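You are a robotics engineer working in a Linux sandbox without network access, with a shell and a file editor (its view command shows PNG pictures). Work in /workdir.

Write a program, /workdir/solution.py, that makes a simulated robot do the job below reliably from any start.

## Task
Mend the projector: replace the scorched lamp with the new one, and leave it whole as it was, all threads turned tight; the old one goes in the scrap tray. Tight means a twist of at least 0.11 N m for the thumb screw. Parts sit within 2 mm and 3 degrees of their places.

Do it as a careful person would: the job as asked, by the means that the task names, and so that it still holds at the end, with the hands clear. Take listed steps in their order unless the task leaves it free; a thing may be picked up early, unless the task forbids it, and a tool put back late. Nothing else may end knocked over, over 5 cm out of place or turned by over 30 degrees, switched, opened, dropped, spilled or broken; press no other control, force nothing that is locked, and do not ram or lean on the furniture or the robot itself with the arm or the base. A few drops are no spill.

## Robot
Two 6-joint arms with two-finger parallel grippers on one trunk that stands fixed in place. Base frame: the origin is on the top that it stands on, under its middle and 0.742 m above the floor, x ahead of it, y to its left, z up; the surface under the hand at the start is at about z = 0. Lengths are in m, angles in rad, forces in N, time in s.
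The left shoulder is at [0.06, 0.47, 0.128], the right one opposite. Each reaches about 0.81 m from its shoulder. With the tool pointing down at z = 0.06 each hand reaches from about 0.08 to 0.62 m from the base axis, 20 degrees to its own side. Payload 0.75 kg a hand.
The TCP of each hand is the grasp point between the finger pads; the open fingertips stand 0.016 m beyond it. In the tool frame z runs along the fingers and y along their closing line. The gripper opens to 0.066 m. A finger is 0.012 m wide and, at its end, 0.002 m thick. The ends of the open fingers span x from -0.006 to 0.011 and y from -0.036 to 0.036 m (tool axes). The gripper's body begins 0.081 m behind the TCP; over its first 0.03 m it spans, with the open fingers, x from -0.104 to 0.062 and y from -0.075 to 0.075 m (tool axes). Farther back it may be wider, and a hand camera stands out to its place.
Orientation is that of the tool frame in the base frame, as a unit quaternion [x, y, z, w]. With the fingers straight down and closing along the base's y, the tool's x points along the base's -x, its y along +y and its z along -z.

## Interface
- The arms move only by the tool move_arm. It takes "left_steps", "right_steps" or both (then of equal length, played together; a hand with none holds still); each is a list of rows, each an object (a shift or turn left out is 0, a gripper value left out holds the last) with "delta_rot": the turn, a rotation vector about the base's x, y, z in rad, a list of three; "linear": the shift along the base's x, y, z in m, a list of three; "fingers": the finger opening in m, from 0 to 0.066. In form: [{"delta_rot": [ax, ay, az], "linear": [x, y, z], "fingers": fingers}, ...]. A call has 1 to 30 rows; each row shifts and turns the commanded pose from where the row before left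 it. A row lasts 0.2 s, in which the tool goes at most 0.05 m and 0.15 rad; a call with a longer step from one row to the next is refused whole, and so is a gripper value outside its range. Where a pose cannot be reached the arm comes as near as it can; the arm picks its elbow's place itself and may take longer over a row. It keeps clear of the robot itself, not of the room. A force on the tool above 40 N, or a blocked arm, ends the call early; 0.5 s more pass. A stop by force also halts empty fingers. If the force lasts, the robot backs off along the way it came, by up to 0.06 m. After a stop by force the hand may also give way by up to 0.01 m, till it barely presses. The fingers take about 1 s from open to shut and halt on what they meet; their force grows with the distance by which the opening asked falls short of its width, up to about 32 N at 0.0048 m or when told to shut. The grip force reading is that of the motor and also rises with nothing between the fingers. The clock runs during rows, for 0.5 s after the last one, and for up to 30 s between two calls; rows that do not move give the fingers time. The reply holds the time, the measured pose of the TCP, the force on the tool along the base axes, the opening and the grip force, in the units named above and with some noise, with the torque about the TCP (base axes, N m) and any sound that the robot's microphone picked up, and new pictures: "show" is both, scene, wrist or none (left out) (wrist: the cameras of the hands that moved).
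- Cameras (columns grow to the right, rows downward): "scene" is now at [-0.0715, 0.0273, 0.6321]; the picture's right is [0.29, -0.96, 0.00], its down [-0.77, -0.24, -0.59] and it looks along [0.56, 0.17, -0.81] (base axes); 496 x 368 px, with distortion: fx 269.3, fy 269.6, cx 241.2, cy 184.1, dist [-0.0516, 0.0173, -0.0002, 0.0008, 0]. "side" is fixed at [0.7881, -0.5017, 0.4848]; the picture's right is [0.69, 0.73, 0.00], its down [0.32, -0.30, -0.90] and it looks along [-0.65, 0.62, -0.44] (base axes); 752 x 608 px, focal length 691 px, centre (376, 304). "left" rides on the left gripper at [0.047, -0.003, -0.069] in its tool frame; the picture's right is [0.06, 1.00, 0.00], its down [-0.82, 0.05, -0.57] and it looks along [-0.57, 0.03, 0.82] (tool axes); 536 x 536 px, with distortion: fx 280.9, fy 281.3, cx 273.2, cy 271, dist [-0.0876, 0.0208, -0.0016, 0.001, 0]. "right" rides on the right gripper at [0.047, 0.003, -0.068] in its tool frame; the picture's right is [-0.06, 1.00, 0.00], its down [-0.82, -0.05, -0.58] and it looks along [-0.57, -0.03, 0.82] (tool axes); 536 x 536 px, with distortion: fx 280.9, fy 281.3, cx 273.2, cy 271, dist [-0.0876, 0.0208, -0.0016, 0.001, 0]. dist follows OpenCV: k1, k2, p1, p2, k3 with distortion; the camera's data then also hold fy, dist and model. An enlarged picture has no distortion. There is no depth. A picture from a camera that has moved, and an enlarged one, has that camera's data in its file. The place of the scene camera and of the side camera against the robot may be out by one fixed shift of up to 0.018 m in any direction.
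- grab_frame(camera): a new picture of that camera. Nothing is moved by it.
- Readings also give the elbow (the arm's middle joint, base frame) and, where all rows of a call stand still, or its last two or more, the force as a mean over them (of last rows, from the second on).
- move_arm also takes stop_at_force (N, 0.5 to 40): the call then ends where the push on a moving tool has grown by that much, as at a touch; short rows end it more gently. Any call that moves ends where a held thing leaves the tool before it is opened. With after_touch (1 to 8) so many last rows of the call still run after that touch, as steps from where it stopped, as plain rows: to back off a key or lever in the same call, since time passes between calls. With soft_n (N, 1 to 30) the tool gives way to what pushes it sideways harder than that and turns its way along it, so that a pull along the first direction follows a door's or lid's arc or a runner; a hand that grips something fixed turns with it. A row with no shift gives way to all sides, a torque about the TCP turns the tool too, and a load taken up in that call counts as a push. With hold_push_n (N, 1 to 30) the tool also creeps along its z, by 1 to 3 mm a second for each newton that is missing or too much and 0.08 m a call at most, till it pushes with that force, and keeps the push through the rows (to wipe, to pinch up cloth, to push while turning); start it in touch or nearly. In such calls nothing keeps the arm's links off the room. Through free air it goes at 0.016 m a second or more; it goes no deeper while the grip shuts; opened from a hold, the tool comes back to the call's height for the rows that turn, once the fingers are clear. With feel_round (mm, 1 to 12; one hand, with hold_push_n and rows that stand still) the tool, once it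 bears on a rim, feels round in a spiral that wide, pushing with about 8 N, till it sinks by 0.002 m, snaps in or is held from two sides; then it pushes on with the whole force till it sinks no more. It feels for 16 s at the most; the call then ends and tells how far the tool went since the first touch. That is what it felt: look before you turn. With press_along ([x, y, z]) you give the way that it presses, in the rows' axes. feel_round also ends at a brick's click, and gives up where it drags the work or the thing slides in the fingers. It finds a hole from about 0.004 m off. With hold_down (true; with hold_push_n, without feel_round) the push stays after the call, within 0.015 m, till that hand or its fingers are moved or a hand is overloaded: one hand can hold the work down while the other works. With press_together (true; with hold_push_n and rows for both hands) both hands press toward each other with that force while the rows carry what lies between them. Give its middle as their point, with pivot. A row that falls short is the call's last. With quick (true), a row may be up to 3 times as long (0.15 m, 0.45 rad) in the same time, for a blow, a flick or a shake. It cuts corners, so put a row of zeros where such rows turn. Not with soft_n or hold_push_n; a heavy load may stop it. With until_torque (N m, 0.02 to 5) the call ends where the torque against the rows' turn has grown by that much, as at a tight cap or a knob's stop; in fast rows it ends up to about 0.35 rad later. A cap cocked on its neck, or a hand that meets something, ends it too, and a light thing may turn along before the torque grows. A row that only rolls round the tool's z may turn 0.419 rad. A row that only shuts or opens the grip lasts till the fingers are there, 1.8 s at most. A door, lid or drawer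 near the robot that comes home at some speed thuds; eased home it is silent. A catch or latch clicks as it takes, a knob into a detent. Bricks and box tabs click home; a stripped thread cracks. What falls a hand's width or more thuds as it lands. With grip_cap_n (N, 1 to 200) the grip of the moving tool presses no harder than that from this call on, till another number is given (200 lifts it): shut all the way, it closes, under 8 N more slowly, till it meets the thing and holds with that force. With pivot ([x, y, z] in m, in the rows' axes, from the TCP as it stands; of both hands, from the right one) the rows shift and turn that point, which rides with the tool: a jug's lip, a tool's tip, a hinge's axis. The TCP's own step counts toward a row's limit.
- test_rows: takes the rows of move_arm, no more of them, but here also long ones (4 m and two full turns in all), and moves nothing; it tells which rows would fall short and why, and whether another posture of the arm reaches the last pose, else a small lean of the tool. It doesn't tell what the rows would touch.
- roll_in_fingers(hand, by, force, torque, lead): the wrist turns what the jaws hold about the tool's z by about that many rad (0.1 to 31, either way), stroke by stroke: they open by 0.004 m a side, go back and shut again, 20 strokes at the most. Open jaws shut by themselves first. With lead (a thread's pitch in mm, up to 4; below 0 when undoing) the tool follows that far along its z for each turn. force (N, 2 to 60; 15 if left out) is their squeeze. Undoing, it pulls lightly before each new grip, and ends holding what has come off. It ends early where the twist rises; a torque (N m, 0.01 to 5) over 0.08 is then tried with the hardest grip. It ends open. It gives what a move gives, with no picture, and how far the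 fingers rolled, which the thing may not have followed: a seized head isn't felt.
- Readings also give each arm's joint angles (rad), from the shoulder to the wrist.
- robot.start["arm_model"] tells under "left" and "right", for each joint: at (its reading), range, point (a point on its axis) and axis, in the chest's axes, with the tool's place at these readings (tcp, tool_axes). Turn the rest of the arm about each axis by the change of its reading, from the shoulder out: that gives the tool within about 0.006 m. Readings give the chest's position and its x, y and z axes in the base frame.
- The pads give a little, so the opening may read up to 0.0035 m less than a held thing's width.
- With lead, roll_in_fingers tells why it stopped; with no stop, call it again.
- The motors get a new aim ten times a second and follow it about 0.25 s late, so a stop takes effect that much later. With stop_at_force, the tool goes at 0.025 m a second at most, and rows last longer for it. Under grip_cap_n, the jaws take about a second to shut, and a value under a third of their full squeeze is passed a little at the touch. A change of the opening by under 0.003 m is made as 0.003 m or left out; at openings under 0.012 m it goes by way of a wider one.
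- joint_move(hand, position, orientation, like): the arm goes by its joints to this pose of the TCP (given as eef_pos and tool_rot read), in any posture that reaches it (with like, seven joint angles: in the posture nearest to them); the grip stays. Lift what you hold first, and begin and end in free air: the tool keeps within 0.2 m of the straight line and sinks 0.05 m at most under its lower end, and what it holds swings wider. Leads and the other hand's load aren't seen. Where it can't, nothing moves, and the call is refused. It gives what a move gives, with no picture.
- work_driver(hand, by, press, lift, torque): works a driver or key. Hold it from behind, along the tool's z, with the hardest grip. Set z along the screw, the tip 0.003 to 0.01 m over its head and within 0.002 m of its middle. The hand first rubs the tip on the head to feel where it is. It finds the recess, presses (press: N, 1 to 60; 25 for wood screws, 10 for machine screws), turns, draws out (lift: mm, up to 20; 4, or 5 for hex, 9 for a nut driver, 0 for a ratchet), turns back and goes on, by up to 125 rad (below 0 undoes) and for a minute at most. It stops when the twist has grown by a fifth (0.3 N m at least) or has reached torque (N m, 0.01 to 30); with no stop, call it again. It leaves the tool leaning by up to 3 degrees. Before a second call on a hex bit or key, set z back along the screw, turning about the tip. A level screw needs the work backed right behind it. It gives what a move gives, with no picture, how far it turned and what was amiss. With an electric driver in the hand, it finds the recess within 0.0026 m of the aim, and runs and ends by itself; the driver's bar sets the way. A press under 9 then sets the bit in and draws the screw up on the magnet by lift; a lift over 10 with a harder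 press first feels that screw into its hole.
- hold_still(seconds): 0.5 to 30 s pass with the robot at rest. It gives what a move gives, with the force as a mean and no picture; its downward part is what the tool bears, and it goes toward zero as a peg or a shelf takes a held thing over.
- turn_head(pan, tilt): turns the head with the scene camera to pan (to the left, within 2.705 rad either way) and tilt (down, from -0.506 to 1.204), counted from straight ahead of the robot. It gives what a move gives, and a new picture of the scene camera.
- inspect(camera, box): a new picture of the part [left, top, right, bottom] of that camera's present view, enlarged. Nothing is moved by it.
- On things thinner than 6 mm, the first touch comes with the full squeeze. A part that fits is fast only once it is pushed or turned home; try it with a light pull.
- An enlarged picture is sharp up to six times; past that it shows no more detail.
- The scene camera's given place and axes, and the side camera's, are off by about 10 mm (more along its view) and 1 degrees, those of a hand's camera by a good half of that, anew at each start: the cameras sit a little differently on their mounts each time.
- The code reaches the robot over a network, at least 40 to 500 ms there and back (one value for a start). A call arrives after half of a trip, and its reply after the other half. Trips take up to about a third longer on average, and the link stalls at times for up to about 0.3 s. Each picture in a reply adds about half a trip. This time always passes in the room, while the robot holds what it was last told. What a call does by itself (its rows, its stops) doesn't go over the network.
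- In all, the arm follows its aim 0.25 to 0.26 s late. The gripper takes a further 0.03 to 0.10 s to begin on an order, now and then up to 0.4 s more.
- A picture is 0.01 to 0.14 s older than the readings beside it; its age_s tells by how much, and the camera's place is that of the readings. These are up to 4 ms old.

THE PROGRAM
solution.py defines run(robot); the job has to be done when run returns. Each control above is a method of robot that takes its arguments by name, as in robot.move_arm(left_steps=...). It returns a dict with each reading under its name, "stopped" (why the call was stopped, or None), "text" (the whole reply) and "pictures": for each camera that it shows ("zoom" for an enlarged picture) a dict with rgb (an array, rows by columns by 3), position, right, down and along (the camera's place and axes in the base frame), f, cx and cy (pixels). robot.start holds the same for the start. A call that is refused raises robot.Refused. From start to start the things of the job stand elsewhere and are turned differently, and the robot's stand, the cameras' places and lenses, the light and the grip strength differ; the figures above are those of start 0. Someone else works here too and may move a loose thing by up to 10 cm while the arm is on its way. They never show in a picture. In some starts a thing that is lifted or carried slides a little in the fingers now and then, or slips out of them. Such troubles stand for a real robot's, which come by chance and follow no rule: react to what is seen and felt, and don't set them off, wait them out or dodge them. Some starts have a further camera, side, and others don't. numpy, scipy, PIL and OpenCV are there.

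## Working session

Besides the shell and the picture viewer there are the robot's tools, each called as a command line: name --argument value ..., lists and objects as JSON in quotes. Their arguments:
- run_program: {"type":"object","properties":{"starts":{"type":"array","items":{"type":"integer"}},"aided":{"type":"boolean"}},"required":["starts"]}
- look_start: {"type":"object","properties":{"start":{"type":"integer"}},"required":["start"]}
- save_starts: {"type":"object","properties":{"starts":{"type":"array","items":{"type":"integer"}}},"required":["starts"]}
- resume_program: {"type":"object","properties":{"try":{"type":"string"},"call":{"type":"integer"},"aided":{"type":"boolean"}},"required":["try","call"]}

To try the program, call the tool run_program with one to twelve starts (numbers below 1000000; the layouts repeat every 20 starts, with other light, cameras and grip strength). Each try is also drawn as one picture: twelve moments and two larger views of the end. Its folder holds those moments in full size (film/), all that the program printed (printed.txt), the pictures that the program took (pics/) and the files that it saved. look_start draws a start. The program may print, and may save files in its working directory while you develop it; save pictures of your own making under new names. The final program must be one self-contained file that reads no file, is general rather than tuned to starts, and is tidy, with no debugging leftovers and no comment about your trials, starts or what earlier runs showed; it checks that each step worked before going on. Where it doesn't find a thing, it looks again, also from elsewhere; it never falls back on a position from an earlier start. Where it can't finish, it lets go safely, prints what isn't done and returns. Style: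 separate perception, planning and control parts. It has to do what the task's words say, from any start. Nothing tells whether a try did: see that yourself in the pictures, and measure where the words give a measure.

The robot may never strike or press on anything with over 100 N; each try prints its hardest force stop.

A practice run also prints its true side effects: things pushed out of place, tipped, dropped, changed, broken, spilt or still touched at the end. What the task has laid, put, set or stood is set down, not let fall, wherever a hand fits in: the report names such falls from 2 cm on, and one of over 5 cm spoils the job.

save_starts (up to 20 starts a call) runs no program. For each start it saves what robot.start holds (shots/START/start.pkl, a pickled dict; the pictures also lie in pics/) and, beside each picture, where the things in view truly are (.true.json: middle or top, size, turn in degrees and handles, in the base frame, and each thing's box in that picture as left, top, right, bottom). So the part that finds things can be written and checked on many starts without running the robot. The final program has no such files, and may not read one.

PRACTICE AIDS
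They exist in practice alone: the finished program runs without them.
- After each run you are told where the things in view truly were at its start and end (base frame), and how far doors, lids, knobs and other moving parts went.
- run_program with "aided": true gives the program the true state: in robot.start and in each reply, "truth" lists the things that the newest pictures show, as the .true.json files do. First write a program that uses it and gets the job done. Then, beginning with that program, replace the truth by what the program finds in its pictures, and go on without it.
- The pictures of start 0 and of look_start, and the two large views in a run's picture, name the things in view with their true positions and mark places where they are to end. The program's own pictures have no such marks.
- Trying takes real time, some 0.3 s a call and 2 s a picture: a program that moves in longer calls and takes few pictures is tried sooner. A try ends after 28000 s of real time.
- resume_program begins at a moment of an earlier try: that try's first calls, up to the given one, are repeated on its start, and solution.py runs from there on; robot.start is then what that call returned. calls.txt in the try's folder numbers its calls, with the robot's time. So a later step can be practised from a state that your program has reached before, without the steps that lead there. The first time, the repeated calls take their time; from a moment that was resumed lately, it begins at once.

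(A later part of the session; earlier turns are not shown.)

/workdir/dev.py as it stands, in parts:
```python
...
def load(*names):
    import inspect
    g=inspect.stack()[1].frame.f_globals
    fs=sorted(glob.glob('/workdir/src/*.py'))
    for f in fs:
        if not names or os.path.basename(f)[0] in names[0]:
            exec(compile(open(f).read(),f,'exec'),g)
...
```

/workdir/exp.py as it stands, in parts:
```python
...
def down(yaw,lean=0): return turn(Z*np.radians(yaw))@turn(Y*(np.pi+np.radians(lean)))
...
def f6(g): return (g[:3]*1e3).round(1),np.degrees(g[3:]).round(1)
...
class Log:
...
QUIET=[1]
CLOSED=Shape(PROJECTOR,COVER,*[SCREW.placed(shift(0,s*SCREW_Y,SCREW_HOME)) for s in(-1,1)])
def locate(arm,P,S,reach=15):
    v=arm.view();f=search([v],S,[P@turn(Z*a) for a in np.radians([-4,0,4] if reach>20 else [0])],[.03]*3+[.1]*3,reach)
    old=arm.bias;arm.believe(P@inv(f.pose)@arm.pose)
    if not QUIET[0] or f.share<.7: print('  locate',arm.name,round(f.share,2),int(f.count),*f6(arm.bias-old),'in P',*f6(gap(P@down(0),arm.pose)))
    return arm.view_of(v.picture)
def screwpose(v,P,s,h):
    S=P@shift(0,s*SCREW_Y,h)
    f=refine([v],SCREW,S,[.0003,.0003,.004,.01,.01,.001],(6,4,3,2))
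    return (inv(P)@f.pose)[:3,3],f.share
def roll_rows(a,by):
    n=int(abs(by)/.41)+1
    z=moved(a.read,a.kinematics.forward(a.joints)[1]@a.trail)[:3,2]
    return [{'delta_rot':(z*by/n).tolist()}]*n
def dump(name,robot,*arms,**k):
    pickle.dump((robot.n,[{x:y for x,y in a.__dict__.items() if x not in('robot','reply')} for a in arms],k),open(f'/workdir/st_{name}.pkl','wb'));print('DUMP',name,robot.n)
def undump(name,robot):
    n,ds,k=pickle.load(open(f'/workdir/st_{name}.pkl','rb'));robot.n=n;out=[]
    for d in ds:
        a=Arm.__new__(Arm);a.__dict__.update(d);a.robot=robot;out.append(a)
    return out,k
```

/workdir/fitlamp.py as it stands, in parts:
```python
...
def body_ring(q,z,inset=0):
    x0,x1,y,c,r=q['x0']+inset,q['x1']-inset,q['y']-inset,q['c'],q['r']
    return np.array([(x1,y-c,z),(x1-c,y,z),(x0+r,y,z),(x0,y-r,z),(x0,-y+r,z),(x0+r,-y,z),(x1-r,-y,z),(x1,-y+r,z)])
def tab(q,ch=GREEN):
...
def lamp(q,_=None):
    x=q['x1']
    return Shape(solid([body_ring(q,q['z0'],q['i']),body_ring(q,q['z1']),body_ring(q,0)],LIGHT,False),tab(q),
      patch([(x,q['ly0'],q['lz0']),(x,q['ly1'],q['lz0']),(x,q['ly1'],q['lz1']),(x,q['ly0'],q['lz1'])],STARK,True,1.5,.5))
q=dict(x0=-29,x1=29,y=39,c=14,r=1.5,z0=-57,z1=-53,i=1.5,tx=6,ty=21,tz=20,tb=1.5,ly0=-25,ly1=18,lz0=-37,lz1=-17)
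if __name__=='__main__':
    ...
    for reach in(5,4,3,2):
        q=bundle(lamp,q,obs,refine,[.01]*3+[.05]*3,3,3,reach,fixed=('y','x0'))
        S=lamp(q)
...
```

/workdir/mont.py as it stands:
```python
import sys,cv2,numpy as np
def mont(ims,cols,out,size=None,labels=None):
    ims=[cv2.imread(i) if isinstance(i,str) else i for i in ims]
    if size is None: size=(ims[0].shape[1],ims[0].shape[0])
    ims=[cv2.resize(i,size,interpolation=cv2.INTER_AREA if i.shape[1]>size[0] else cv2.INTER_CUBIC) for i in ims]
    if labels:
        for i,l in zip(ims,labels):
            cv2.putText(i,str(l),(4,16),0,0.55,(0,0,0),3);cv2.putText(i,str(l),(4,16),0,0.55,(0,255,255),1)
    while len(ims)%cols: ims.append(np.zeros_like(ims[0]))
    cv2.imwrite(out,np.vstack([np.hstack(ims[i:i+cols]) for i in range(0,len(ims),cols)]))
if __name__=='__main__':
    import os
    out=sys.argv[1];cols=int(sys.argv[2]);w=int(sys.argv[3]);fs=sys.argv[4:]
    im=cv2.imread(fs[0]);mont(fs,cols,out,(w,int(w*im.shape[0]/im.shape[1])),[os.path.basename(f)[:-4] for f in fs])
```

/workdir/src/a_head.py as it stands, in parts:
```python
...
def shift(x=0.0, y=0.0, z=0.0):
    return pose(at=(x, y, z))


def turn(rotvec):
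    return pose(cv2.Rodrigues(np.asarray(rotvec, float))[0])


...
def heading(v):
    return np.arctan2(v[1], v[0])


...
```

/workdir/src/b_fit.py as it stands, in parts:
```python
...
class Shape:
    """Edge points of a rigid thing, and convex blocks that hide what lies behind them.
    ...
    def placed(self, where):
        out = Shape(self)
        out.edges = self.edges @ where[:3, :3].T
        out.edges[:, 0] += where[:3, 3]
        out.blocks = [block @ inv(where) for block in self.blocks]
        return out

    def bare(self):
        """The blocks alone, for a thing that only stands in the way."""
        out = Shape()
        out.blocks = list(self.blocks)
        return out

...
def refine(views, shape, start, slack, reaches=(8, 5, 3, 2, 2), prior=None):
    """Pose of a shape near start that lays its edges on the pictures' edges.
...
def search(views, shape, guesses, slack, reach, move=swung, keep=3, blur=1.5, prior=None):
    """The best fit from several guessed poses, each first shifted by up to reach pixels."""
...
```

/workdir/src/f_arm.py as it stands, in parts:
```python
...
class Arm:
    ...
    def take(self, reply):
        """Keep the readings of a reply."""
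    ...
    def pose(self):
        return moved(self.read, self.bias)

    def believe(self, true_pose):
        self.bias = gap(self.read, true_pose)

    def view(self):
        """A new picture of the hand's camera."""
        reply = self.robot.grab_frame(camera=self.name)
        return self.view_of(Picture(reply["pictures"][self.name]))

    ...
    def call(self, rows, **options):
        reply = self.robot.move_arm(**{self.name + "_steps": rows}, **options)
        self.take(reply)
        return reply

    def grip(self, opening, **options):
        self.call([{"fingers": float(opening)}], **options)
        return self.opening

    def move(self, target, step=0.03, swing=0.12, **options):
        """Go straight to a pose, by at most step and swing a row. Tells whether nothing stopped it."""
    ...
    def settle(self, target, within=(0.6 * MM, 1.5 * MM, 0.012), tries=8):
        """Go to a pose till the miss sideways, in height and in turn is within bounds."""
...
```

View /workdir/v/a.png

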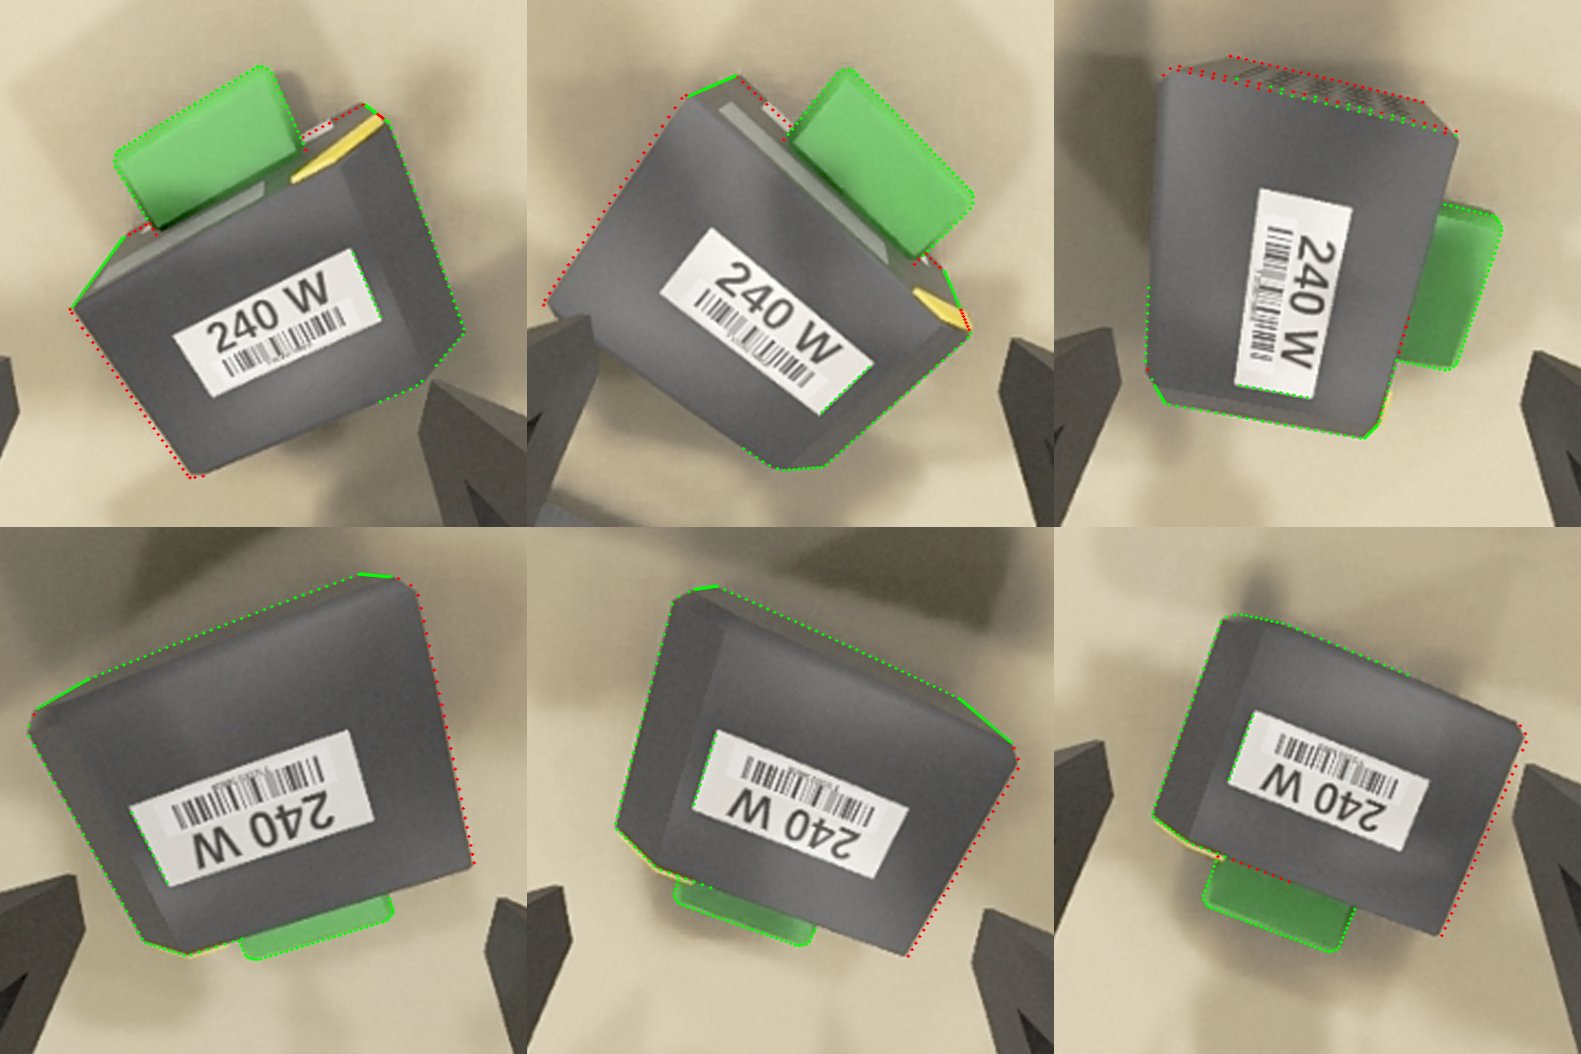

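```bash
cd /workdir && python3 - <<'E'
s=open('fitlamp.py').read()
s=s.replace("""x0,x1,y,c,r=q['x0']+inset,q['x1']-inset,q['y']-inset,q['c'],q['r']
    return np.array([(x1,y-c,z),(x1-c,y,z),(x0+r,y,z),(x0,y-r,z),(x0,-y+r,z),(x0+r,-y,z),(x1-r,-y,z),(x1,-y+r,z)])""","""x0,x1,y,c=q['x0']+inset,q['x1']-inset,q['y']-inset,q['c']-.586*inset
    return np.array([(x1,y-c,z),(x1-c,y,z),(x0,y,z),(x0,-y,z),(x1,-y,z)])""")
s=s.replace("x=q['x1']\n","x=q['x1']+.1\n").replace("r=1.5,","").replace("ly0=-25,ly1=18,lz0=-37,lz1=-17","ly0=-22,ly1=22,lz0=-35,lz1=-17").replace("z0=-57,z1=-53,i=1.5,tx=6,ty=21,tz=20","z0=-56,z1=-53,i=3,tx=5.5,ty=21,tz=21")
s=s.replace("fixed=('y','x0')","fixed=('y',)")
open('fitlamp.py','w').write(s)
E
python3 fitlamp.py
```

```text
0.8636785690395679 (array([ 1.9, -2. ,  2.3]), array([-0.6, -0.7,  0.6]))
0.8189056436432679 (array([ 2. , -2.1,  2.5]), array([-0.7, -1.5,  0.4]))
0.7630899517671177 (array([ 1.6, -2.1,  2.4]), array([-0.7, -0.9,  0.5]))
0.9148442958496082 (array([ 2. , -1.8,  1.9]), array([-0.4, -1.8,  0.6]))
0.9803841196550319 (array([ 1.7, -1.8,  2. ]), array([-0.4, -1. ,  0.5]))
0.9313301733369223 (array([0.5, 0.3, 2. ]), array([-0.4, -1. ,  0.6]))
rms 0.222 x0=-35.29(0.57) x1=27.79(0.27) c=13.65(0.09) z0=-55.35(0.06) z1=-52.57(0.10) i=2.65(0.09) tx=3.03(0.29) ty=20.81(0.04) tz=21.43(0.04) tb=1.85(0.08) ly0=-22.08(0.04) ly1=21.73(0.05) lz0=-34.50(0.04) lz1=-16.49(0.03)
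rms 0.195 x0=-36.31(0.57) x1=27.77(0.27) c=13.65(0.10) z0=-55.35(0.06) z1=-52.60(0.10) i=2.61(0.09) tx=2.97(0.29) ty=20.82(0.04) tz=21.42(0.04) tb=1.84(0.08) ly0=-22.07(0.04) ly1=21.73(0.05) lz0=-34.50(0.04) lz1=-16.49(0.03)
rms 0.175 x0=-36.70(0.58) x1=27.72(0.27) c=13.66(0.10) z0=-55.34(0.06) z1=-52.58(0.10) i=2.60(0.09) tx=2.96(0.29) ty=20.82(0.04) tz=21.40(0.04) tb=1.85(0.08) ly0=-22.07(0.04) ly1=21.73(0.05) lz0=-34.50(0.04) lz1=-16.49(0.04)
rms 0.157 x0=-36.80(0.59) x1=27.63(0.28) c=13.65(0.10) z0=-55.34(0.06) z1=-52.56(0.10) i=2.59(0.09) tx=2.92(0.30) ty=20.83(0.04) tz=21.40(0.04) tb=1.87(0.08) ly0=-22.06(0.04) ly1=21.73(0.05) lz0=-34.50(0.04) lz1=-16.50(0.04)
(array([ 1.9, -2.3,  4. ]), array([-0.2, -0.5,  0.3]))
(array([ 1.8, -2.4,  4. ]), array([-0.2, -1.4,  0.6]))
(array([ 1.6, -2.2,  4.4]), array([-0.1, -1. ,  0.3]))
(array([ 1.6, -2.3,  4.1]), array([ 0. , -0.9,  0.5]))
(array([ 1.6, -2.2,  4.3]), array([ 0.1, -0.5,  0.5]))
(array([0.3, 0.1, 4.2]), array([ 0.4, -0.3,  0.5]))
```

View /workdir/v/a.png

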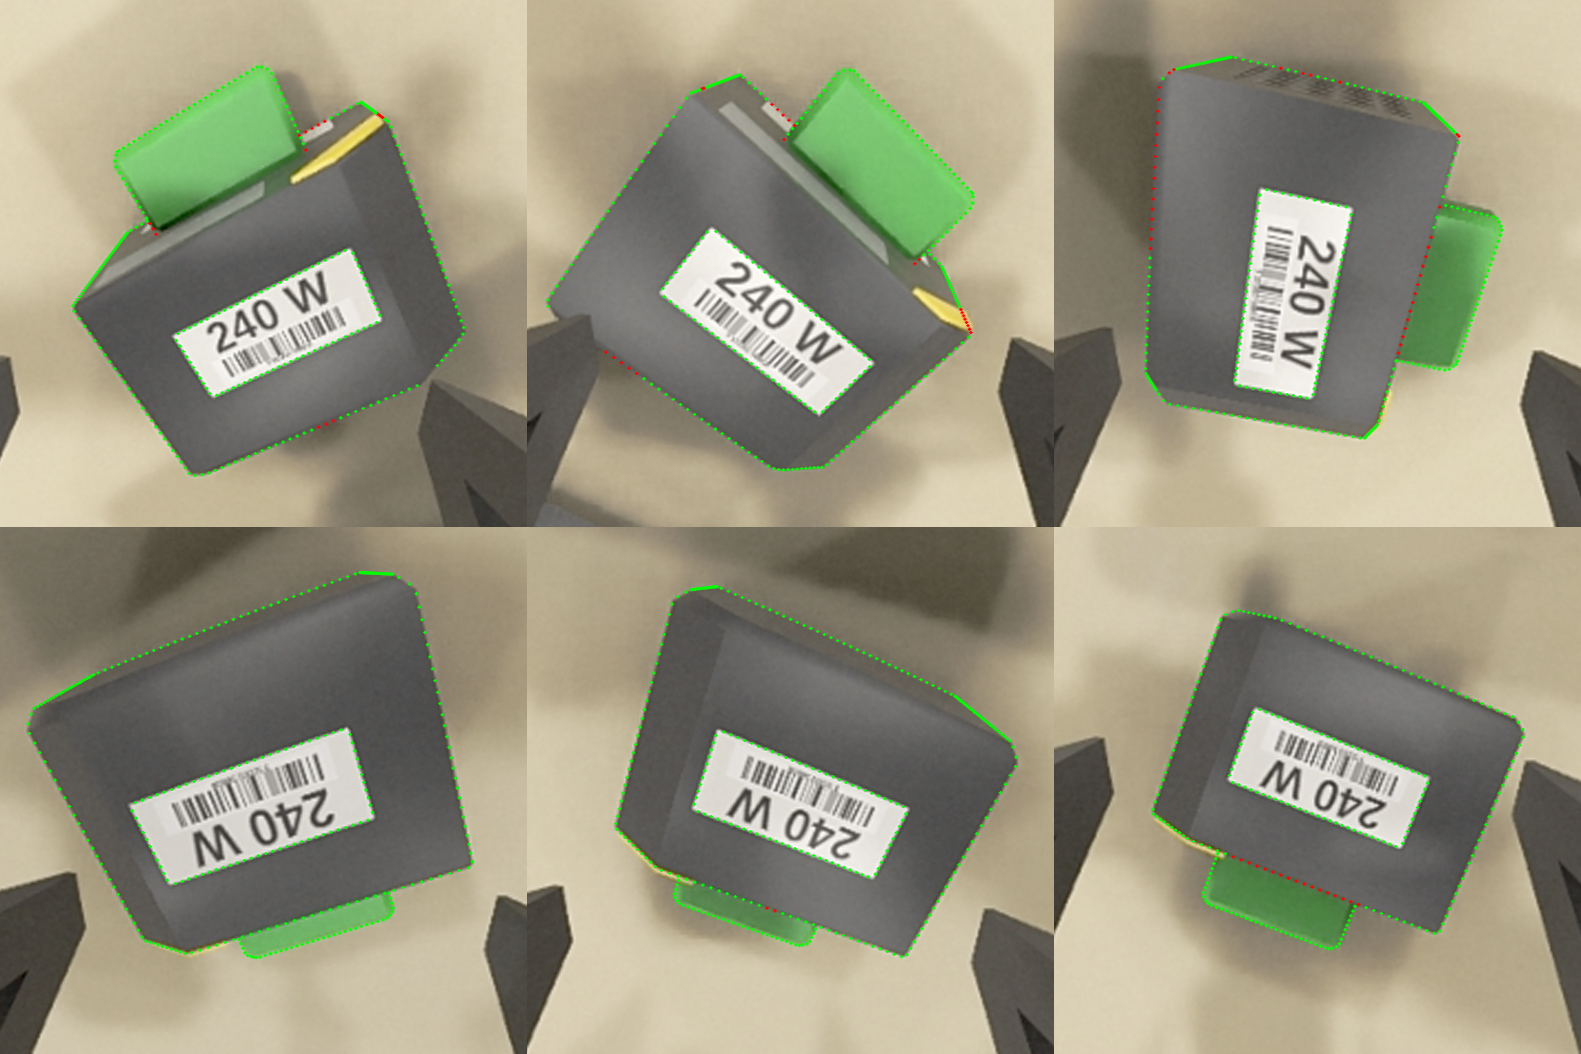

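```bash
cd /workdir && python3 - <<'E'
import json,glob,pickle,numpy as np
for k in range(20):
    out={}
    for f in glob.glob(f'shots/{k}/pics/*.true.json'):
        d=json.load(open(f))
        d=d if isinstance(d,list) else d.get('things',d)
        for t in d: out[t['name']]=t
    c=np.array(out['lamp cover']['centre']);l=out['leaflet']
    print(k,c[:2],'leaf',(np.array(l['centre'])-c)[:2].round(3),l['yaw'],l['size'],[(n,t.get('centre'),t['size'][:2]) for n,t in out.items() if n not in('lamp cover','new lamp','thumb screw','scrap tray','white projector','leaflet')])
s=pickle.load(open('shots/0/start.pkl','rb'))
for k,v in s['arm_model']['left'].items(): print(k,v)
print([k for k in s])
E
python3 mont.py v/a.png 4 400 shots/{1,5,8,9,13,16,18,19}/pics/000_scene.png
```

```text
0 [0.271 0.048] leaf [0.295 0.001] -92.0 [0.42, 0.193, 0.265] []
1 [ 0.171 -0.002] leaf [0.341 0.133] -94.0 [0.42, 0.193, 0.265] []
2 [0.221 0.048] leaf [0.337 0.071] -79.0 [0.42, 0.193, 0.265] []
3 [ 0.221 -0.002] leaf [0.292 0.075] -93.0 [0.42, 0.193, 0.265] []
4 [ 0.271 -0.052] leaf [0.28  0.107] -96.0 [0.42, 0.193, 0.265] []
5 [ 0.221 -0.052] leaf [ 0.322 -0.002] -93.0 [0.42, 0.193, 0.265] []
6 [ 0.221 -0.002] leaf [0.324 0.048] -74.0 [0.42, 0.193, 0.265] []
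7 [0.271 0.048] leaf [ 0.312 -0.087] -81.0 [0.42, 0.193, 0.265] []
8 [0.271 0.098] leaf [0.317 0.063] -71.0 [0.42, 0.193, 0.265] []
9 [ 0.271 -0.002] leaf [0.328 0.039] -101.0 [0.42, 0.193, 0.265] []
10 [ 0.271 -0.052] leaf [0.34  0.162] -86.0 [0.42, 0.193, 0.265] []
11 [ 0.221 -0.002] leaf [0.364 0.056] -75.0 [0.42, 0.193, 0.265] []
12 [0.271 0.048] leaf [0.383 0.01 ] -85.0 [0.42, 0.193, 0.265] []
13 [ 0.221 -0.052] leaf [0.338 0.179] -77.0 [0.42, 0.193, 0.265] []
14 [ 0.271 -0.002] leaf [0.341 0.08 ] -104.0 [0.42, 0.193, 0.265] []
15 [0.221 0.048] leaf [0.358 0.182] -88.0 [0.42, 0.193, 0.265] []
16 [ 0.171 -0.002] leaf [ 0.335 -0.063] -81.0 [0.42, 0.193, 0.265] []
17 [ 0.221 -0.002] leaf [0.292 0.048] -91.0 [0.42, 0.193, 0.265] []
18 [0.171 0.048] leaf [0.327 0.109] -102.0 [0.42, 0.193, 0.265] []
19 [ 0.271 -0.052] leaf [ 0.333 -0.077] -75.0 [0.42, 0.193, 0.265] []
at [0.46461, 0.011, 0.00017, 1.44443, -0.0014, 1.70047, 0.46059]
range [[-3.05433, 3.05433], [-1.81514, 1.22173], [0.0, 0.0], [0.03491, 3.10669], [-3.05433, 3.05433], [-1.8326, 2.19911], [-3.05433, 3.05433]]
point [[0.06, 0.47, -0.048], [0.06, 0.47, 0.0], [0.06, 0.47, 0.0], [0.1162, 0.4418, 0.2994], [0.2938, 0.3528, 0.3224], [0.3826, 0.3083, 0.3339], [0.3813, 0.3091, 0.2292]]
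axis [[0.0, 0.0, -1.0], [0.4481, 0.894, 0.0], [0.0, 0.0, 0.0], [0.4481, 0.894, 0.0], [-0.888, 0.4452, -0.1152], [0.448, 0.894, 0.0013], [0.0121, -0.0075, 0.9999]]
slides [False, False, False, False, False, False, False]
tcp [0.3802, 0.3098, 0.1342]
tool_axes [[-0.9999, 0.0031, 0.0113], [0.0032, 1.0, 0.0075], [-0.0113, 0.0075, -0.9999]]
['stopped', 'text', 't', 'left_eef_pos', 'left_tool_rot', 'left_wrist_force', 'left_torque', 'left_grip_width', 'left_grasp_force', 'left_joint angles', 'left_elbow', 'right_eef_pos', 'right_tool_rot', 'right_wrist_force', 'right_torque', 'right_grip_width', 'right_grasp_force', 'right_joint angles', 'right_elbow', 'chest position', 'chest axes', 'head pan, tilt', 'pictures', 'arm_model']
```

View /workdir/v/a.png

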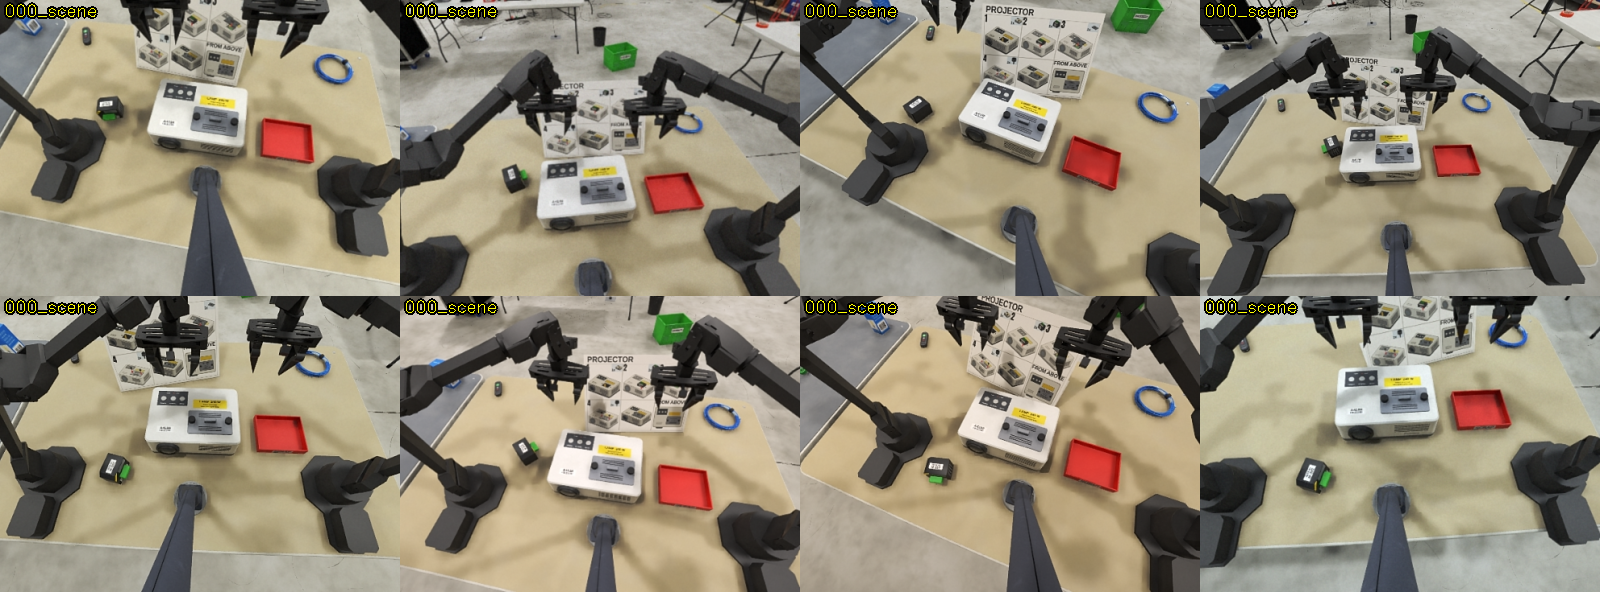

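```bash
cd /workdir && cat > solution.py <<'E'
import sys,time
sys.path.insert(0,'/workdir')
from exp import *
def T(robot,names):
    r=robot.grab_frame(camera='scene')
    print('      T',[(t['name'][:7],t.get('centre'),t['yaw'],t.get('tilt')) for t in r['truth'] if any(n in t['name'] for n in names)])
def run(robot):
    robot=Log(robot);QUIET[0]=1
    (L,R),k=undump('loose',robot);P=k['P']
    a=L
    a.move(P@shift(z=.09)@down(-90));a.grip(.03);v=locate(a,P,PROJECTOR,40)
    a.settle(P@shift(z=.05)@down(-90));v=locate(a,P,PROJECTOR)
    f=search([v],COVER,[P],[.003,.003,.001,.003,.003,.05],8);C=f.pose
    G=shift(y=-.0025,z=.022)@down(-90)
    a.settle(C@G);a.grip(0,grip_cap_n=30)
    a.move(C@shift(z=.03)@G,step=.005)
    K=P@shift(-.07,.197,.003)@turn(Z*np.radians(-45))@shift(x=.04)
    a.move(K@shift(z=.03)@G);locate(a,P,PROJECTOR,30);robot.inspect(camera='side',box=[300,150,600,400])
    a.settle(K@shift(z=.008)@G);locate(a,P,PROJECTOR);print(a.force,gap(K@G,a.pose)[:3])
    r=a.call([{'linear':[0,0,-.0015]}]*10,stop_at_force=8);print(a.force,gap(K@G,a.pose)[:3]);T(robot,('cover','screw'))
    a.grip(.03);a.view();T(robot,('cover','screw'))
    a.move(K@shift(z=.06)@G);a.view();a.move(shift(.33,.45,.25)@down(0));T(robot,('cover','screw'))
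    a=R
    G=shift(y=.0025,z=-.024+.0195)@turn(X*np.radians(10))@down(90)
    a.move(P@shift(z=.06)@G);a.grip(.026);locate(a,P,PROJECTOR,30)
    a.settle(P@shift(z=.03)@G);locate(a,P,PROJECTOR)
    a.settle(P@G);locate(a,P,PROJECTOR);print(f6(gap(P@G,a.pose)),a.force)
    a.grip(0,grip_cap_n=200);print(a.opening,a.force,a.reply['right_grasp_force'])
    for k in range(12):
        r=a.call([{'linear':[0,0,.002]}]*2);print(a.force,*f6(gap(P@G,a.pose)),a.opening,[v for k,v in r.items() if 'sound' in k or 'hear' in k])
        if gap(P@G,a.pose)[2]>.02: break
    locate(a,P,PROJECTOR);T(robot,('scor','proj'))
    a.move(P@shift(z=.05)@G,step=.008);locate(a,P,PROJECTOR);print(a.force,*f6(gap(P@G,a.pose)))
    a.move(P@shift(z=.09)@G,step=.008);locate(a,P,PROJECTOR);print(a.force,*f6(gap(P@G,a.pose)));T(robot,('scor','proj'))
    a.move(P@shift(y=-.1,z=.095)@G);locate(a,P,PROJECTOR);robot.inspect(camera='scene',box=[200,100,400,250])
    a.settle(P@shift(z=.087)@G);locate(a,P,PROJECTOR);a.settle(P@shift(z=.087)@G)
    for z in(.07,.05,.03,.015):
        a.move(P@shift(z=z)@G,step=.004,stop_at_force=15);locate(a,P,PROJECTOR);print(a.force,*f6(gap(P@G,a.pose)))
    for k in range(12):
        r=a.call([{'linear':[0,0,-.002]}]*2);print(a.force,*f6(gap(P@G,a.pose)),a.opening,[v for k,v in r.items() if 'sound' in k or 'hear' in k])
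        if r['stopped'] or a.force[2]>32: break
    print(r['text'][:1500])
    T(robot,('scor','proj'))
    a.move(a.pose);a.grip(.026);a.move(P@shift(z=.06)@G);a.move(shift(.3,-.3,.25)@down(0));T(robot,('scor','proj'))
    dump('back',robot,L,R,P=P,K=K)
E
```

```text
(no output)
```

resume_program --try "007_start3" --call 131 --aided true

```text
start 3: the program ran to its end; ended at 369 s after 108 calls; force stops 0; side effects: none; picture: runs/009_start3/film.png
truly, at the start (base frame, m): lamp cover middle [0.221, -0.002, 0.115], turned -90.0 degrees; new lamp middle [0.271, 0.329, 0.03], turned 171.0 degrees; thumb screw middle [0.221, 0.054, 0.113], turned -90.0 degrees; thumb screw middle [0.221, -0.058, 0.113], turned -90.0 degrees; scrap tray top [0.24, -0.26, 0.004], turned -90.0 degrees; white projector middle [0.251, 0.05, 0.054], turned -90.0 degrees; scrap tray middle [0.24, -0.26, 0.014], turned -90.0 degrees; leaflet middle [0.513, 0.073, 0.133], turned -93.0 degrees
truly, at the end (base frame, m): lamp cover middle [0.178, 0.161, 0.12], turned -133.0 degrees; new lamp middle [0.271, 0.329, 0.03], turned 171.0 degrees; thumb screw middle [0.216, 0.2, 0.117], turned -42.0 degrees; thumb screw middle [0.14, 0.12, 0.117], turned -78.0 degrees; scorched lamp middle [0.22, -0.002, 0.065], turned -91.0 degrees; scrap tray top [0.24, -0.26, 0.004], turned -90.0 degrees; scrap tray middle [0.24, -0.26, 0.014], turned -90.0 degrees; white projector middle [0.25, 0.049, 0.054], turned -90.0 degrees; coiled network cable middle [0.61, -0.47, 0.01], turned -50.0 degrees; slide clicker middle [0.63, 0.63, 0.009], turned -65.0 degrees
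 []
[ 0.5 -0.6 -6.8] [ 0.5  0.8 19.5] [-1.7  0.3  0.5] 0.0114 []
[-0.2 -0.6 -6.8] [ 0.6  0.9 22.5] [-2.   0.4  0.6] 0.0114 []
      T [('scorche', [0.22, -0.002, 0.088], -90.0, 1), ('white p', [0.25, 0.049, 0.054], -90.0, 0)]
[ 0.1 -0.4 -7.1] [ 0.1 -0.4 57.4] [-0.1 -0.5 -0.2]
[ 0.  -2.1 -6.3] [-1.7  2.7 94.3] [ 0.2 -0.7  0.1]
      T [('scorche', [0.22, 0.001, 0.161], -90.0, 1), ('white p', [0.25, 0.049, 0.054], -90.0, 0)]
  locate right 0.7 92 [-4.7  7.   0.5] [-2.2 -1.3 -2. ] in P [ -2.7 -89.3  94.3] [ 5.3 -7.8 87.8]
[1.4 2.5 1.9] [ 0.6 -0.  70.9] [-0.1 -0.3 -0.1]
[0.3 2.  2.1] [-0.1 -0.2 51.9] [ 0.1  0.1 -0.2]
[-0.1  0.4  0.9] [-0.1 -1.1 30.4] [0.7 0.3 0.6]
[ 0.2 -0.8 -0.4] [ 0.5  0.  13.5] [-0.4 -0.  -0.7]
[1.3 1.9 2.1] [ 0.3  0.  10.8] [-0.5 -0.1 -0.7] 0.0114 []
[0.  0.  2.7] [0.3 0.3 7.4] [-0.7 -0.1 -0.5] 0.0114 []
[1.  1.4 1.7] [0.4 0.3 2.9] [-0.7 -0.1 -0.6] 0.0114 []
[1.5 2.1 5.8] [ 0.4  0.3 -0.1] [-0.5 -0.1 -0.6] 0.0114 []
[ 1.1  0.1 13.2] [ 0.5  0.4 -0.3] [-0.4 -0.2 -0.4] 0.0114 []
[ 1.1 -0.5 15.8] [ 0.5  0.4 -0.3] [ 0.1 -0.3 -0.4] 0.0114 []
[-0.8 -3.9 19.4] [-0.2 -0.2 -1.2] [ 0.3 -0.4 -0.4] 0.0114 ['snap']
[-2.2 -7.3 24.3] [-0.2 -0.2 -1.2] [ 0.6 -0.5 -0.4] 0.0114 []
[ -4.3 -13.5  29. ] [-0.3 -0.2 -1.2] [ 0.7 -0.5 -0.4] 0.0114 []
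[ -4.6 -14.5  30.8] [-0.2  0.7 -2.2] [ 1.  -0.6 -0.3] 0.0117 []
[ -4.6 -13.1  31.2] [-0.4  1.7 -3.9] [ 1.4 -0.6 -0.3] 0.0117 []
[ -4.9 -15.   37. ] [-0.7  2.2 -4.6] [ 1.6 -0.7 -0.3] 0.0114 []
t: 361.5
left_eef_pos: [0.3443, 0.4449, 0.29]
left_tool_rot: [0.043, 0.996, -0.003, -0.074]
left_wrist_force: [-5.6, 0.4, -4.1]
left_torque: [-0.11, -0.19, -0.01]
left_grip_width: 0.0299
left_grasp_force: 0.1
left_joint angles: [0.08, -0.131, 0.0, 1.52, 0.012, 1.902, -0.003]
left_elbow: [0.08, 0.468, 0.4329]
right_eef_pos: [0.219, 0.0063, 0.0997]
right_tool_rot: [-0.686, 0.721, 0.048, 0.087]
right_wrist_force: [-4.9, -15.0, 37.0]
right_torque: [-0.62, 0.39, 0.08]
right_grip_width: 0.0114
right_grasp_force: 32.9
right_joint angles: [1.246, 0.412, 0.0, 1.442, 0.005, 1.091, -0.276]
right_elbow: [0.1162, -0.3042, 0.3789]
right joints allow a turn about the tool's z of: [3.316, -2.793]
chest position: [0.0002, -0.0001, 0.1281]
chest axes: [[1.0, 0.0, 0.0003], [0.0, 1.0, 0.0], [-0.0003, 0.0, 1.0]]
head pan, tilt: [0.199, 1.115]
      T [('scorche', [0.22, -0.002, 0.065], -91.0, 0), ('white p', [0.25, 0.049, 0.054], -90.0, 0)]
      T [('scorche', [0.22, -0.002, 0.065], -91.0, 0), ('white p', [0.25, 0.049, 0.054], -90.0, 0)]
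DUMP back 239
```

```bash
cd /workdir && head -24 runs/009_start3/printed.txt | cut -c1-220; P=runs/009_start3/pics; ls $P | grep -v scene | grep png | tr '\n' ' '; python3 mont.py v/a.png 3 536 $(ls $P/*zoom.png | head -1) $(ls $P/*left.png | tail -1) $(ls $P/*right.png | sed -n '4p;7p;8p;9p')
```

```text
  locate left 0.22 5 [-10.2  -4.3 -22. ] [ 4.3 -3.7  6.5] in P [-53.8 162.7  10.7] [   5.7    2.9 -128. ]
[ 2.9 -7.3 -0.5] [-0.0103 -0.0043 -0.0143]
[ 1.5 -4.2  2.1] [-0.0109 -0.0029 -0.0255]
      T [('lamp co', [0.179, 0.16, 0.129], -133.0, 6), ('thumb s', [0.217, 0.2, 0.124], -42.0, 6), ('thumb s', [0.14, 0.118, 0.128], -79.0, 6)]
      T [('lamp co', [0.178, 0.161, 0.12], -133.0, 0), ('thumb s', [0.216, 0.2, 0.117], -42.0, 0), ('thumb s', [0.14, 0.12, 0.117], -78.0, 0)]
      T [('lamp co', [0.178, 0.161, 0.12], -133.0, 0), ('thumb s', [0.216, 0.2, 0.117], -42.0, 0), ('thumb s', [0.14, 0.12, 0.117], -78.0, 0)]
(array([ 0.8, -0.5, -0.5]), array([-0.3, -0.1,  0.3])) [-3.7 -8.3 -1.2]
0.0114 [ -3.5 -10.5   0.2] 33.0
[ -3.2 -10.3  -3.7] [ 0.1 -0.2 -0.5] [-0.5 -0.2  0.5] 0.0114 []
[-3.3 -7.8 -8.4] [ 0.2 -0.2 -0.6] [-0.7 -0.1  0.5] 0.0114 []
[-0.9 -5.8 -5.6] [ 0.  -0.2  2.6] [-1.1  0.   0.4] 0.0114 ['pop']
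[-2.2 -4.7 -5.4] [0.  0.5 5.7] [-1.1  0.   0.4] 0.0114 []
[-1.4 -4.  -5.5] [0.3 0.4 7.8] [-1.2  0.2  0.4] 0.0114 []
[-1.6 -2.3 -5.7] [ 0.4  0.5 10.9] [-1.4  0.2  0.4] 0.0114 []
[ 0.6 -2.1 -5.4] [ 0.3  0.7 13.1] [-1.5  0.3  0.5] 0.0114 []
[-0.2 -1.6 -6.7] [ 0.5  1.  17. ] [-1.6  0.3  0.5] 0.0114 []
[ 0.5 -0.6 -6.8] [ 0.5  0.8 19.5] [-1.7  0.3  0.5] 0.0114 []
[-0.2 -0.6 -6.8] [ 0.6  0.9 22.5] [-2.   0.4  0.6] 0.0114 []
      T [('scorche', [0.22, -0.002, 0.088], -90.0, 1), ('white p', [0.25, 0.049, 0.054], -90.0, 0)]
[ 0.1 -0.4 -7.1] [ 0.1 -0.4 57.4] [-0.1 -0.5 -0.2]
[ 0.  -2.1 -6.3] [-1.7  2.7 94.3] [ 0.2 -0.7  0.1]
      T [('scorche', [0.22, 0.001, 0.161], -90.0, 1), ('white p', [0.25, 0.049, 0.054], -90.0, 0)]
  locate right 0.7 92 [-4.7  7.   0.5] [-2.2 -1.3 -2. ] in P [ -2.7 -89.3  94.3] [ 5.3 -7.8 87.8]
[1.4 2.5 1.9] [ 0.6 -0.  70.9] [-0.1 -0.3 -0.1]
167_left.png 172_left.png 180_left.png 181_zoom.png 185_left.png 190_left.png 193_left.png 198_right.png 207_right.png 211_right.png 223_right.png 226_right.png 228_right.png 231_right.png 232_zoom.png 241_right.png 252_right.png 254_right.png 256_right.png 258_right.png 
```

View /workdir/v/a.png

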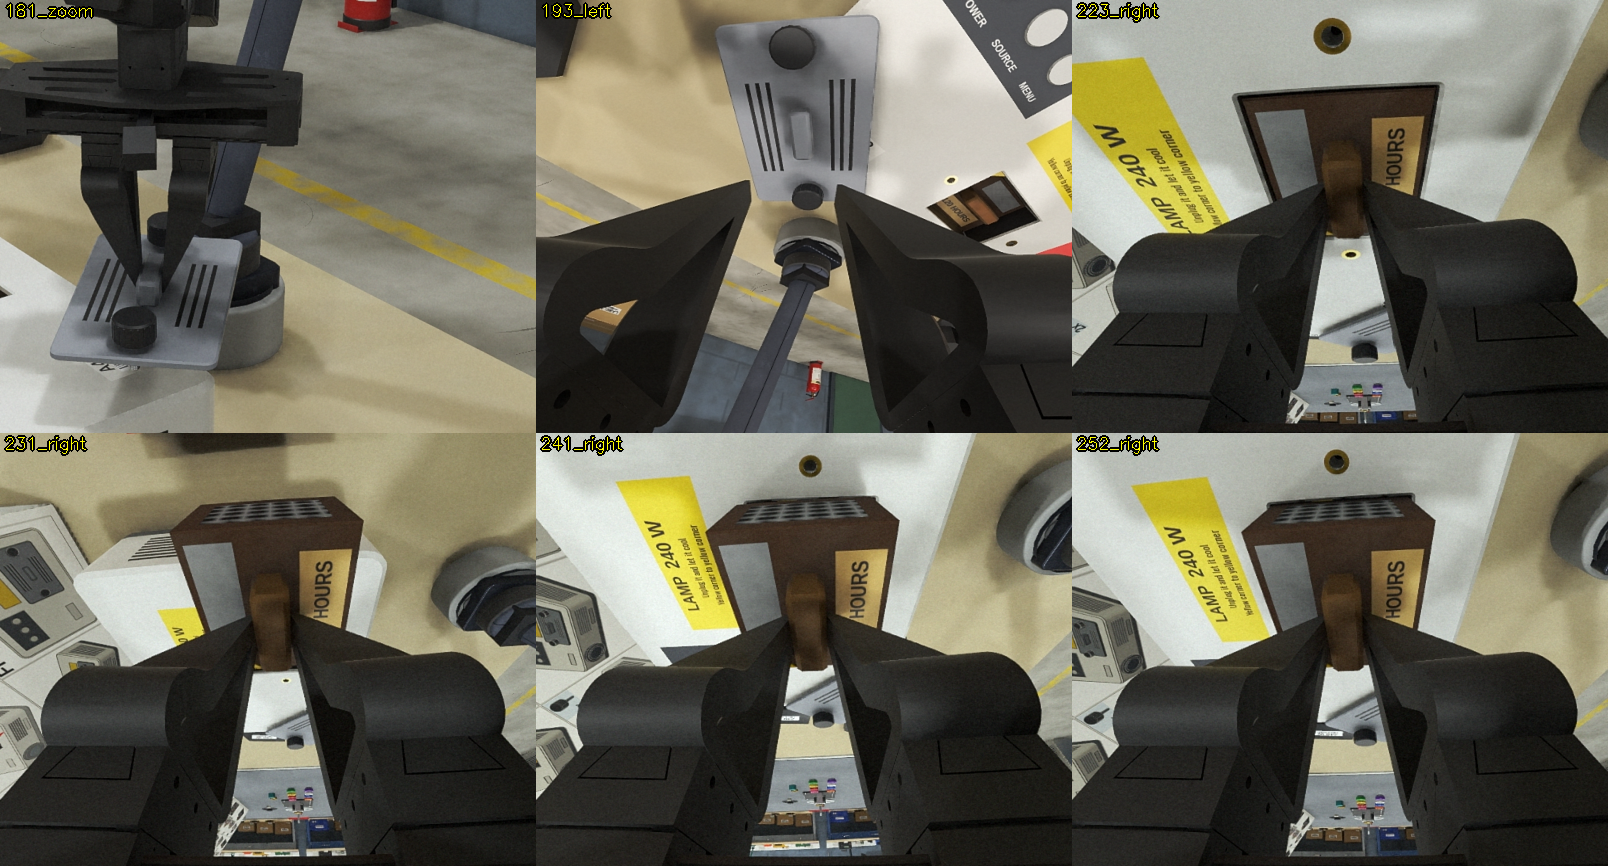

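```bash
cd /workdir
python3 - <<'E'
s=open('/workdir/exp.py').read()
s=s.replace("old=arm.bias;arm.believe(P@inv(f.pose)@arm.pose)","old=arm.bias\n    if f.count>40: arm.believe(P@inv(f.pose)@arm.pose)")
s=s.replace("def locate(arm,P,S,reach=15):\n    v=arm.view();","def T(robot,names):\n    r=robot.grab_frame(camera='scene')\n    print('      T',[(t['name'][:7],t.get('centre'),t['yaw'],t.get('tilt')) for t in r['truth'] if any(n in t['name'] for n in names)])\ndef locate(arm,P,S,reach=15,held=None):\n    v=arm.view()\n    if held is not None: v.obstacles=Shape(v.obstacles,held.placed(arm.pose))\n    ")
open('/workdir/exp.py','w').write(s)
E
cat > solution.py <<'E'
import sys,time
sys.path.insert(0,'/workdir')
from exp import *
def screws(v,C,h):
    out=[]
    for s in(1,-1):
        S=C@shift(0,s*SCREW_Y,h)
        f=search([v],SCREW,[S],[.002,.002,.002,.01,.01,.001],6,prior=S);out.append(((inv(C)@f.pose)[:3,3].round(4)*1e3,round(f.share,2),int(f.count)))
    return out
def run(robot):
    robot=Log(robot);QUIET[0]=0
    (L,R),k=undump('back',robot);P=k['P'];K=k['K']
    a=L;a.bias=np.zeros(6);a.take(robot.start)
    G=shift(y=-.0025,z=.022)@down(-90)
    a.move(P@shift(z=.09)@down(-90));locate(a,P,PROJECTOR,40)
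    for z,reach in((.05,60),(.02,10)):
        a.move(K@shift(z=z)@G);v=a.view();f=search([v],COVER,[K@turn(Z*d) for d in(-.06,0,.06)],[.02]*3+[.1]*3,reach);print(f.share,f.count,*f6(gap(K,f.pose)))
        K=shift(*f.pose[:2,3],TOP+.003)@turn(Z*heading(f.pose[:3,0]));a.believe(K@inv(f.pose)@a.pose)
    a.settle(K@G);a.grip(0,grip_cap_n=30)
    a.move(K@shift(z=.03)@G,step=.005)
    v=a.view();f=search([v],COVER,[a.pose@inv(G)],[.005]*3+[.05]*3,10);H=inv(a.pose)@f.pose;print(f.share,f.count,*f6(gap(inv(G),H)),screws(v,f.pose,.021))
    held=COVER.placed(H).bare()
    a.move(P@shift(z=.035)@inv(H));locate(a,P,PROJECTOR,20,held)
    for z in(.016,.012):
        a.settle(P@shift(z=z)@inv(H),(.0004,.001,.008));v=locate(a,P,PROJECTOR,10,held);f=refine([v],COVER,a.pose@H,[.005]*3+[.05]*3);H=inv(a.pose)@f.pose;print(*f6(gap(P,f.pose)),screws(v,f.pose,.021))
    a.settle(P@shift(z=.012)@inv(H),(.0004,.001,.008))
    for z in(.009,.006,.003,0,-.002):
        a.move(P@shift(z=z)@inv(H),step=.002);v=locate(a,P,PROJECTOR,10,held);f=refine([v],COVER,a.pose@H,[.005]*3+[.05]*3);print(a.force,*f6(gap(P,f.pose)),screws(v,f.pose,max(.021,.0257-z)));T(robot,('cover','screw'))
    a.grip(.034);a.move(P@shift(z=.05)@G);T(robot,('cover','screw'));QUIET[0]=1
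    dump('cov',robot,L,R,P=P)
    S=P@shift(0,a.side*SCREW_Y,0)
    a.move(S@shift(z=.05)@down(-a.side*60));locate(a,P,PROJECTOR)
    sg=-a.side
    a.call(roll_rows(a,(-2.85-sg*a.joints[5])));print(a.joints)
    yaw=np.degrees(heading(a.pose[:3,1]))-90
    h=.0257
    locate(a,P,PROJECTOR,30);a.settle(S@shift(z=.04)@down(yaw));locate(a,P,PROJECTOR)
    for k in range(12):
        a.settle(S@shift(z=h+.002)@down(yaw),(.001,.0015,.02));q0=a.joints[5]
        a.grip(0,grip_cap_n=15)
        rows=roll_rows(a,5.7)
        for r in rows: r['linear']=[0,0,-.002/len(rows)]
        r=a.call(rows,until_torque=.12);tq=a.reply[a.name+'_torque'];w=a.opening;g=gap(S@down(yaw),a.pose);went=abs(a.joints[5]-q0)
        if r['stopped']:
            print('stopped after',went,tq,r['text'][:300])
            for j in range(8):
                r=a.call(roll_rows(a,.04));print('   ',round(abs(a.joints[5]-q0),3),r['left_torque'],a.force,[v for k,v in r.items() if 'sound' in k or 'hear' in k])
                if abs(r['left_torque'][2])>.3: break
            T(robot,('screw',));a.grip(.034);T(robot,('screw',))
            break
        a.call([{'fingers':0.034}]+roll_rows(a,-5.7))
        v=locate(a,P,PROJECTOR);p,sh=screwpose(v,P,a.side,h);rise=p[2]-h;h=p[2]
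        print(k,a.reply['t'],w,tq,f6(g)[0],(p*1e3).round(2),round(sh,2))
    dump('t1',robot,L,R,P=P)
E
```

```text
(no output)
```

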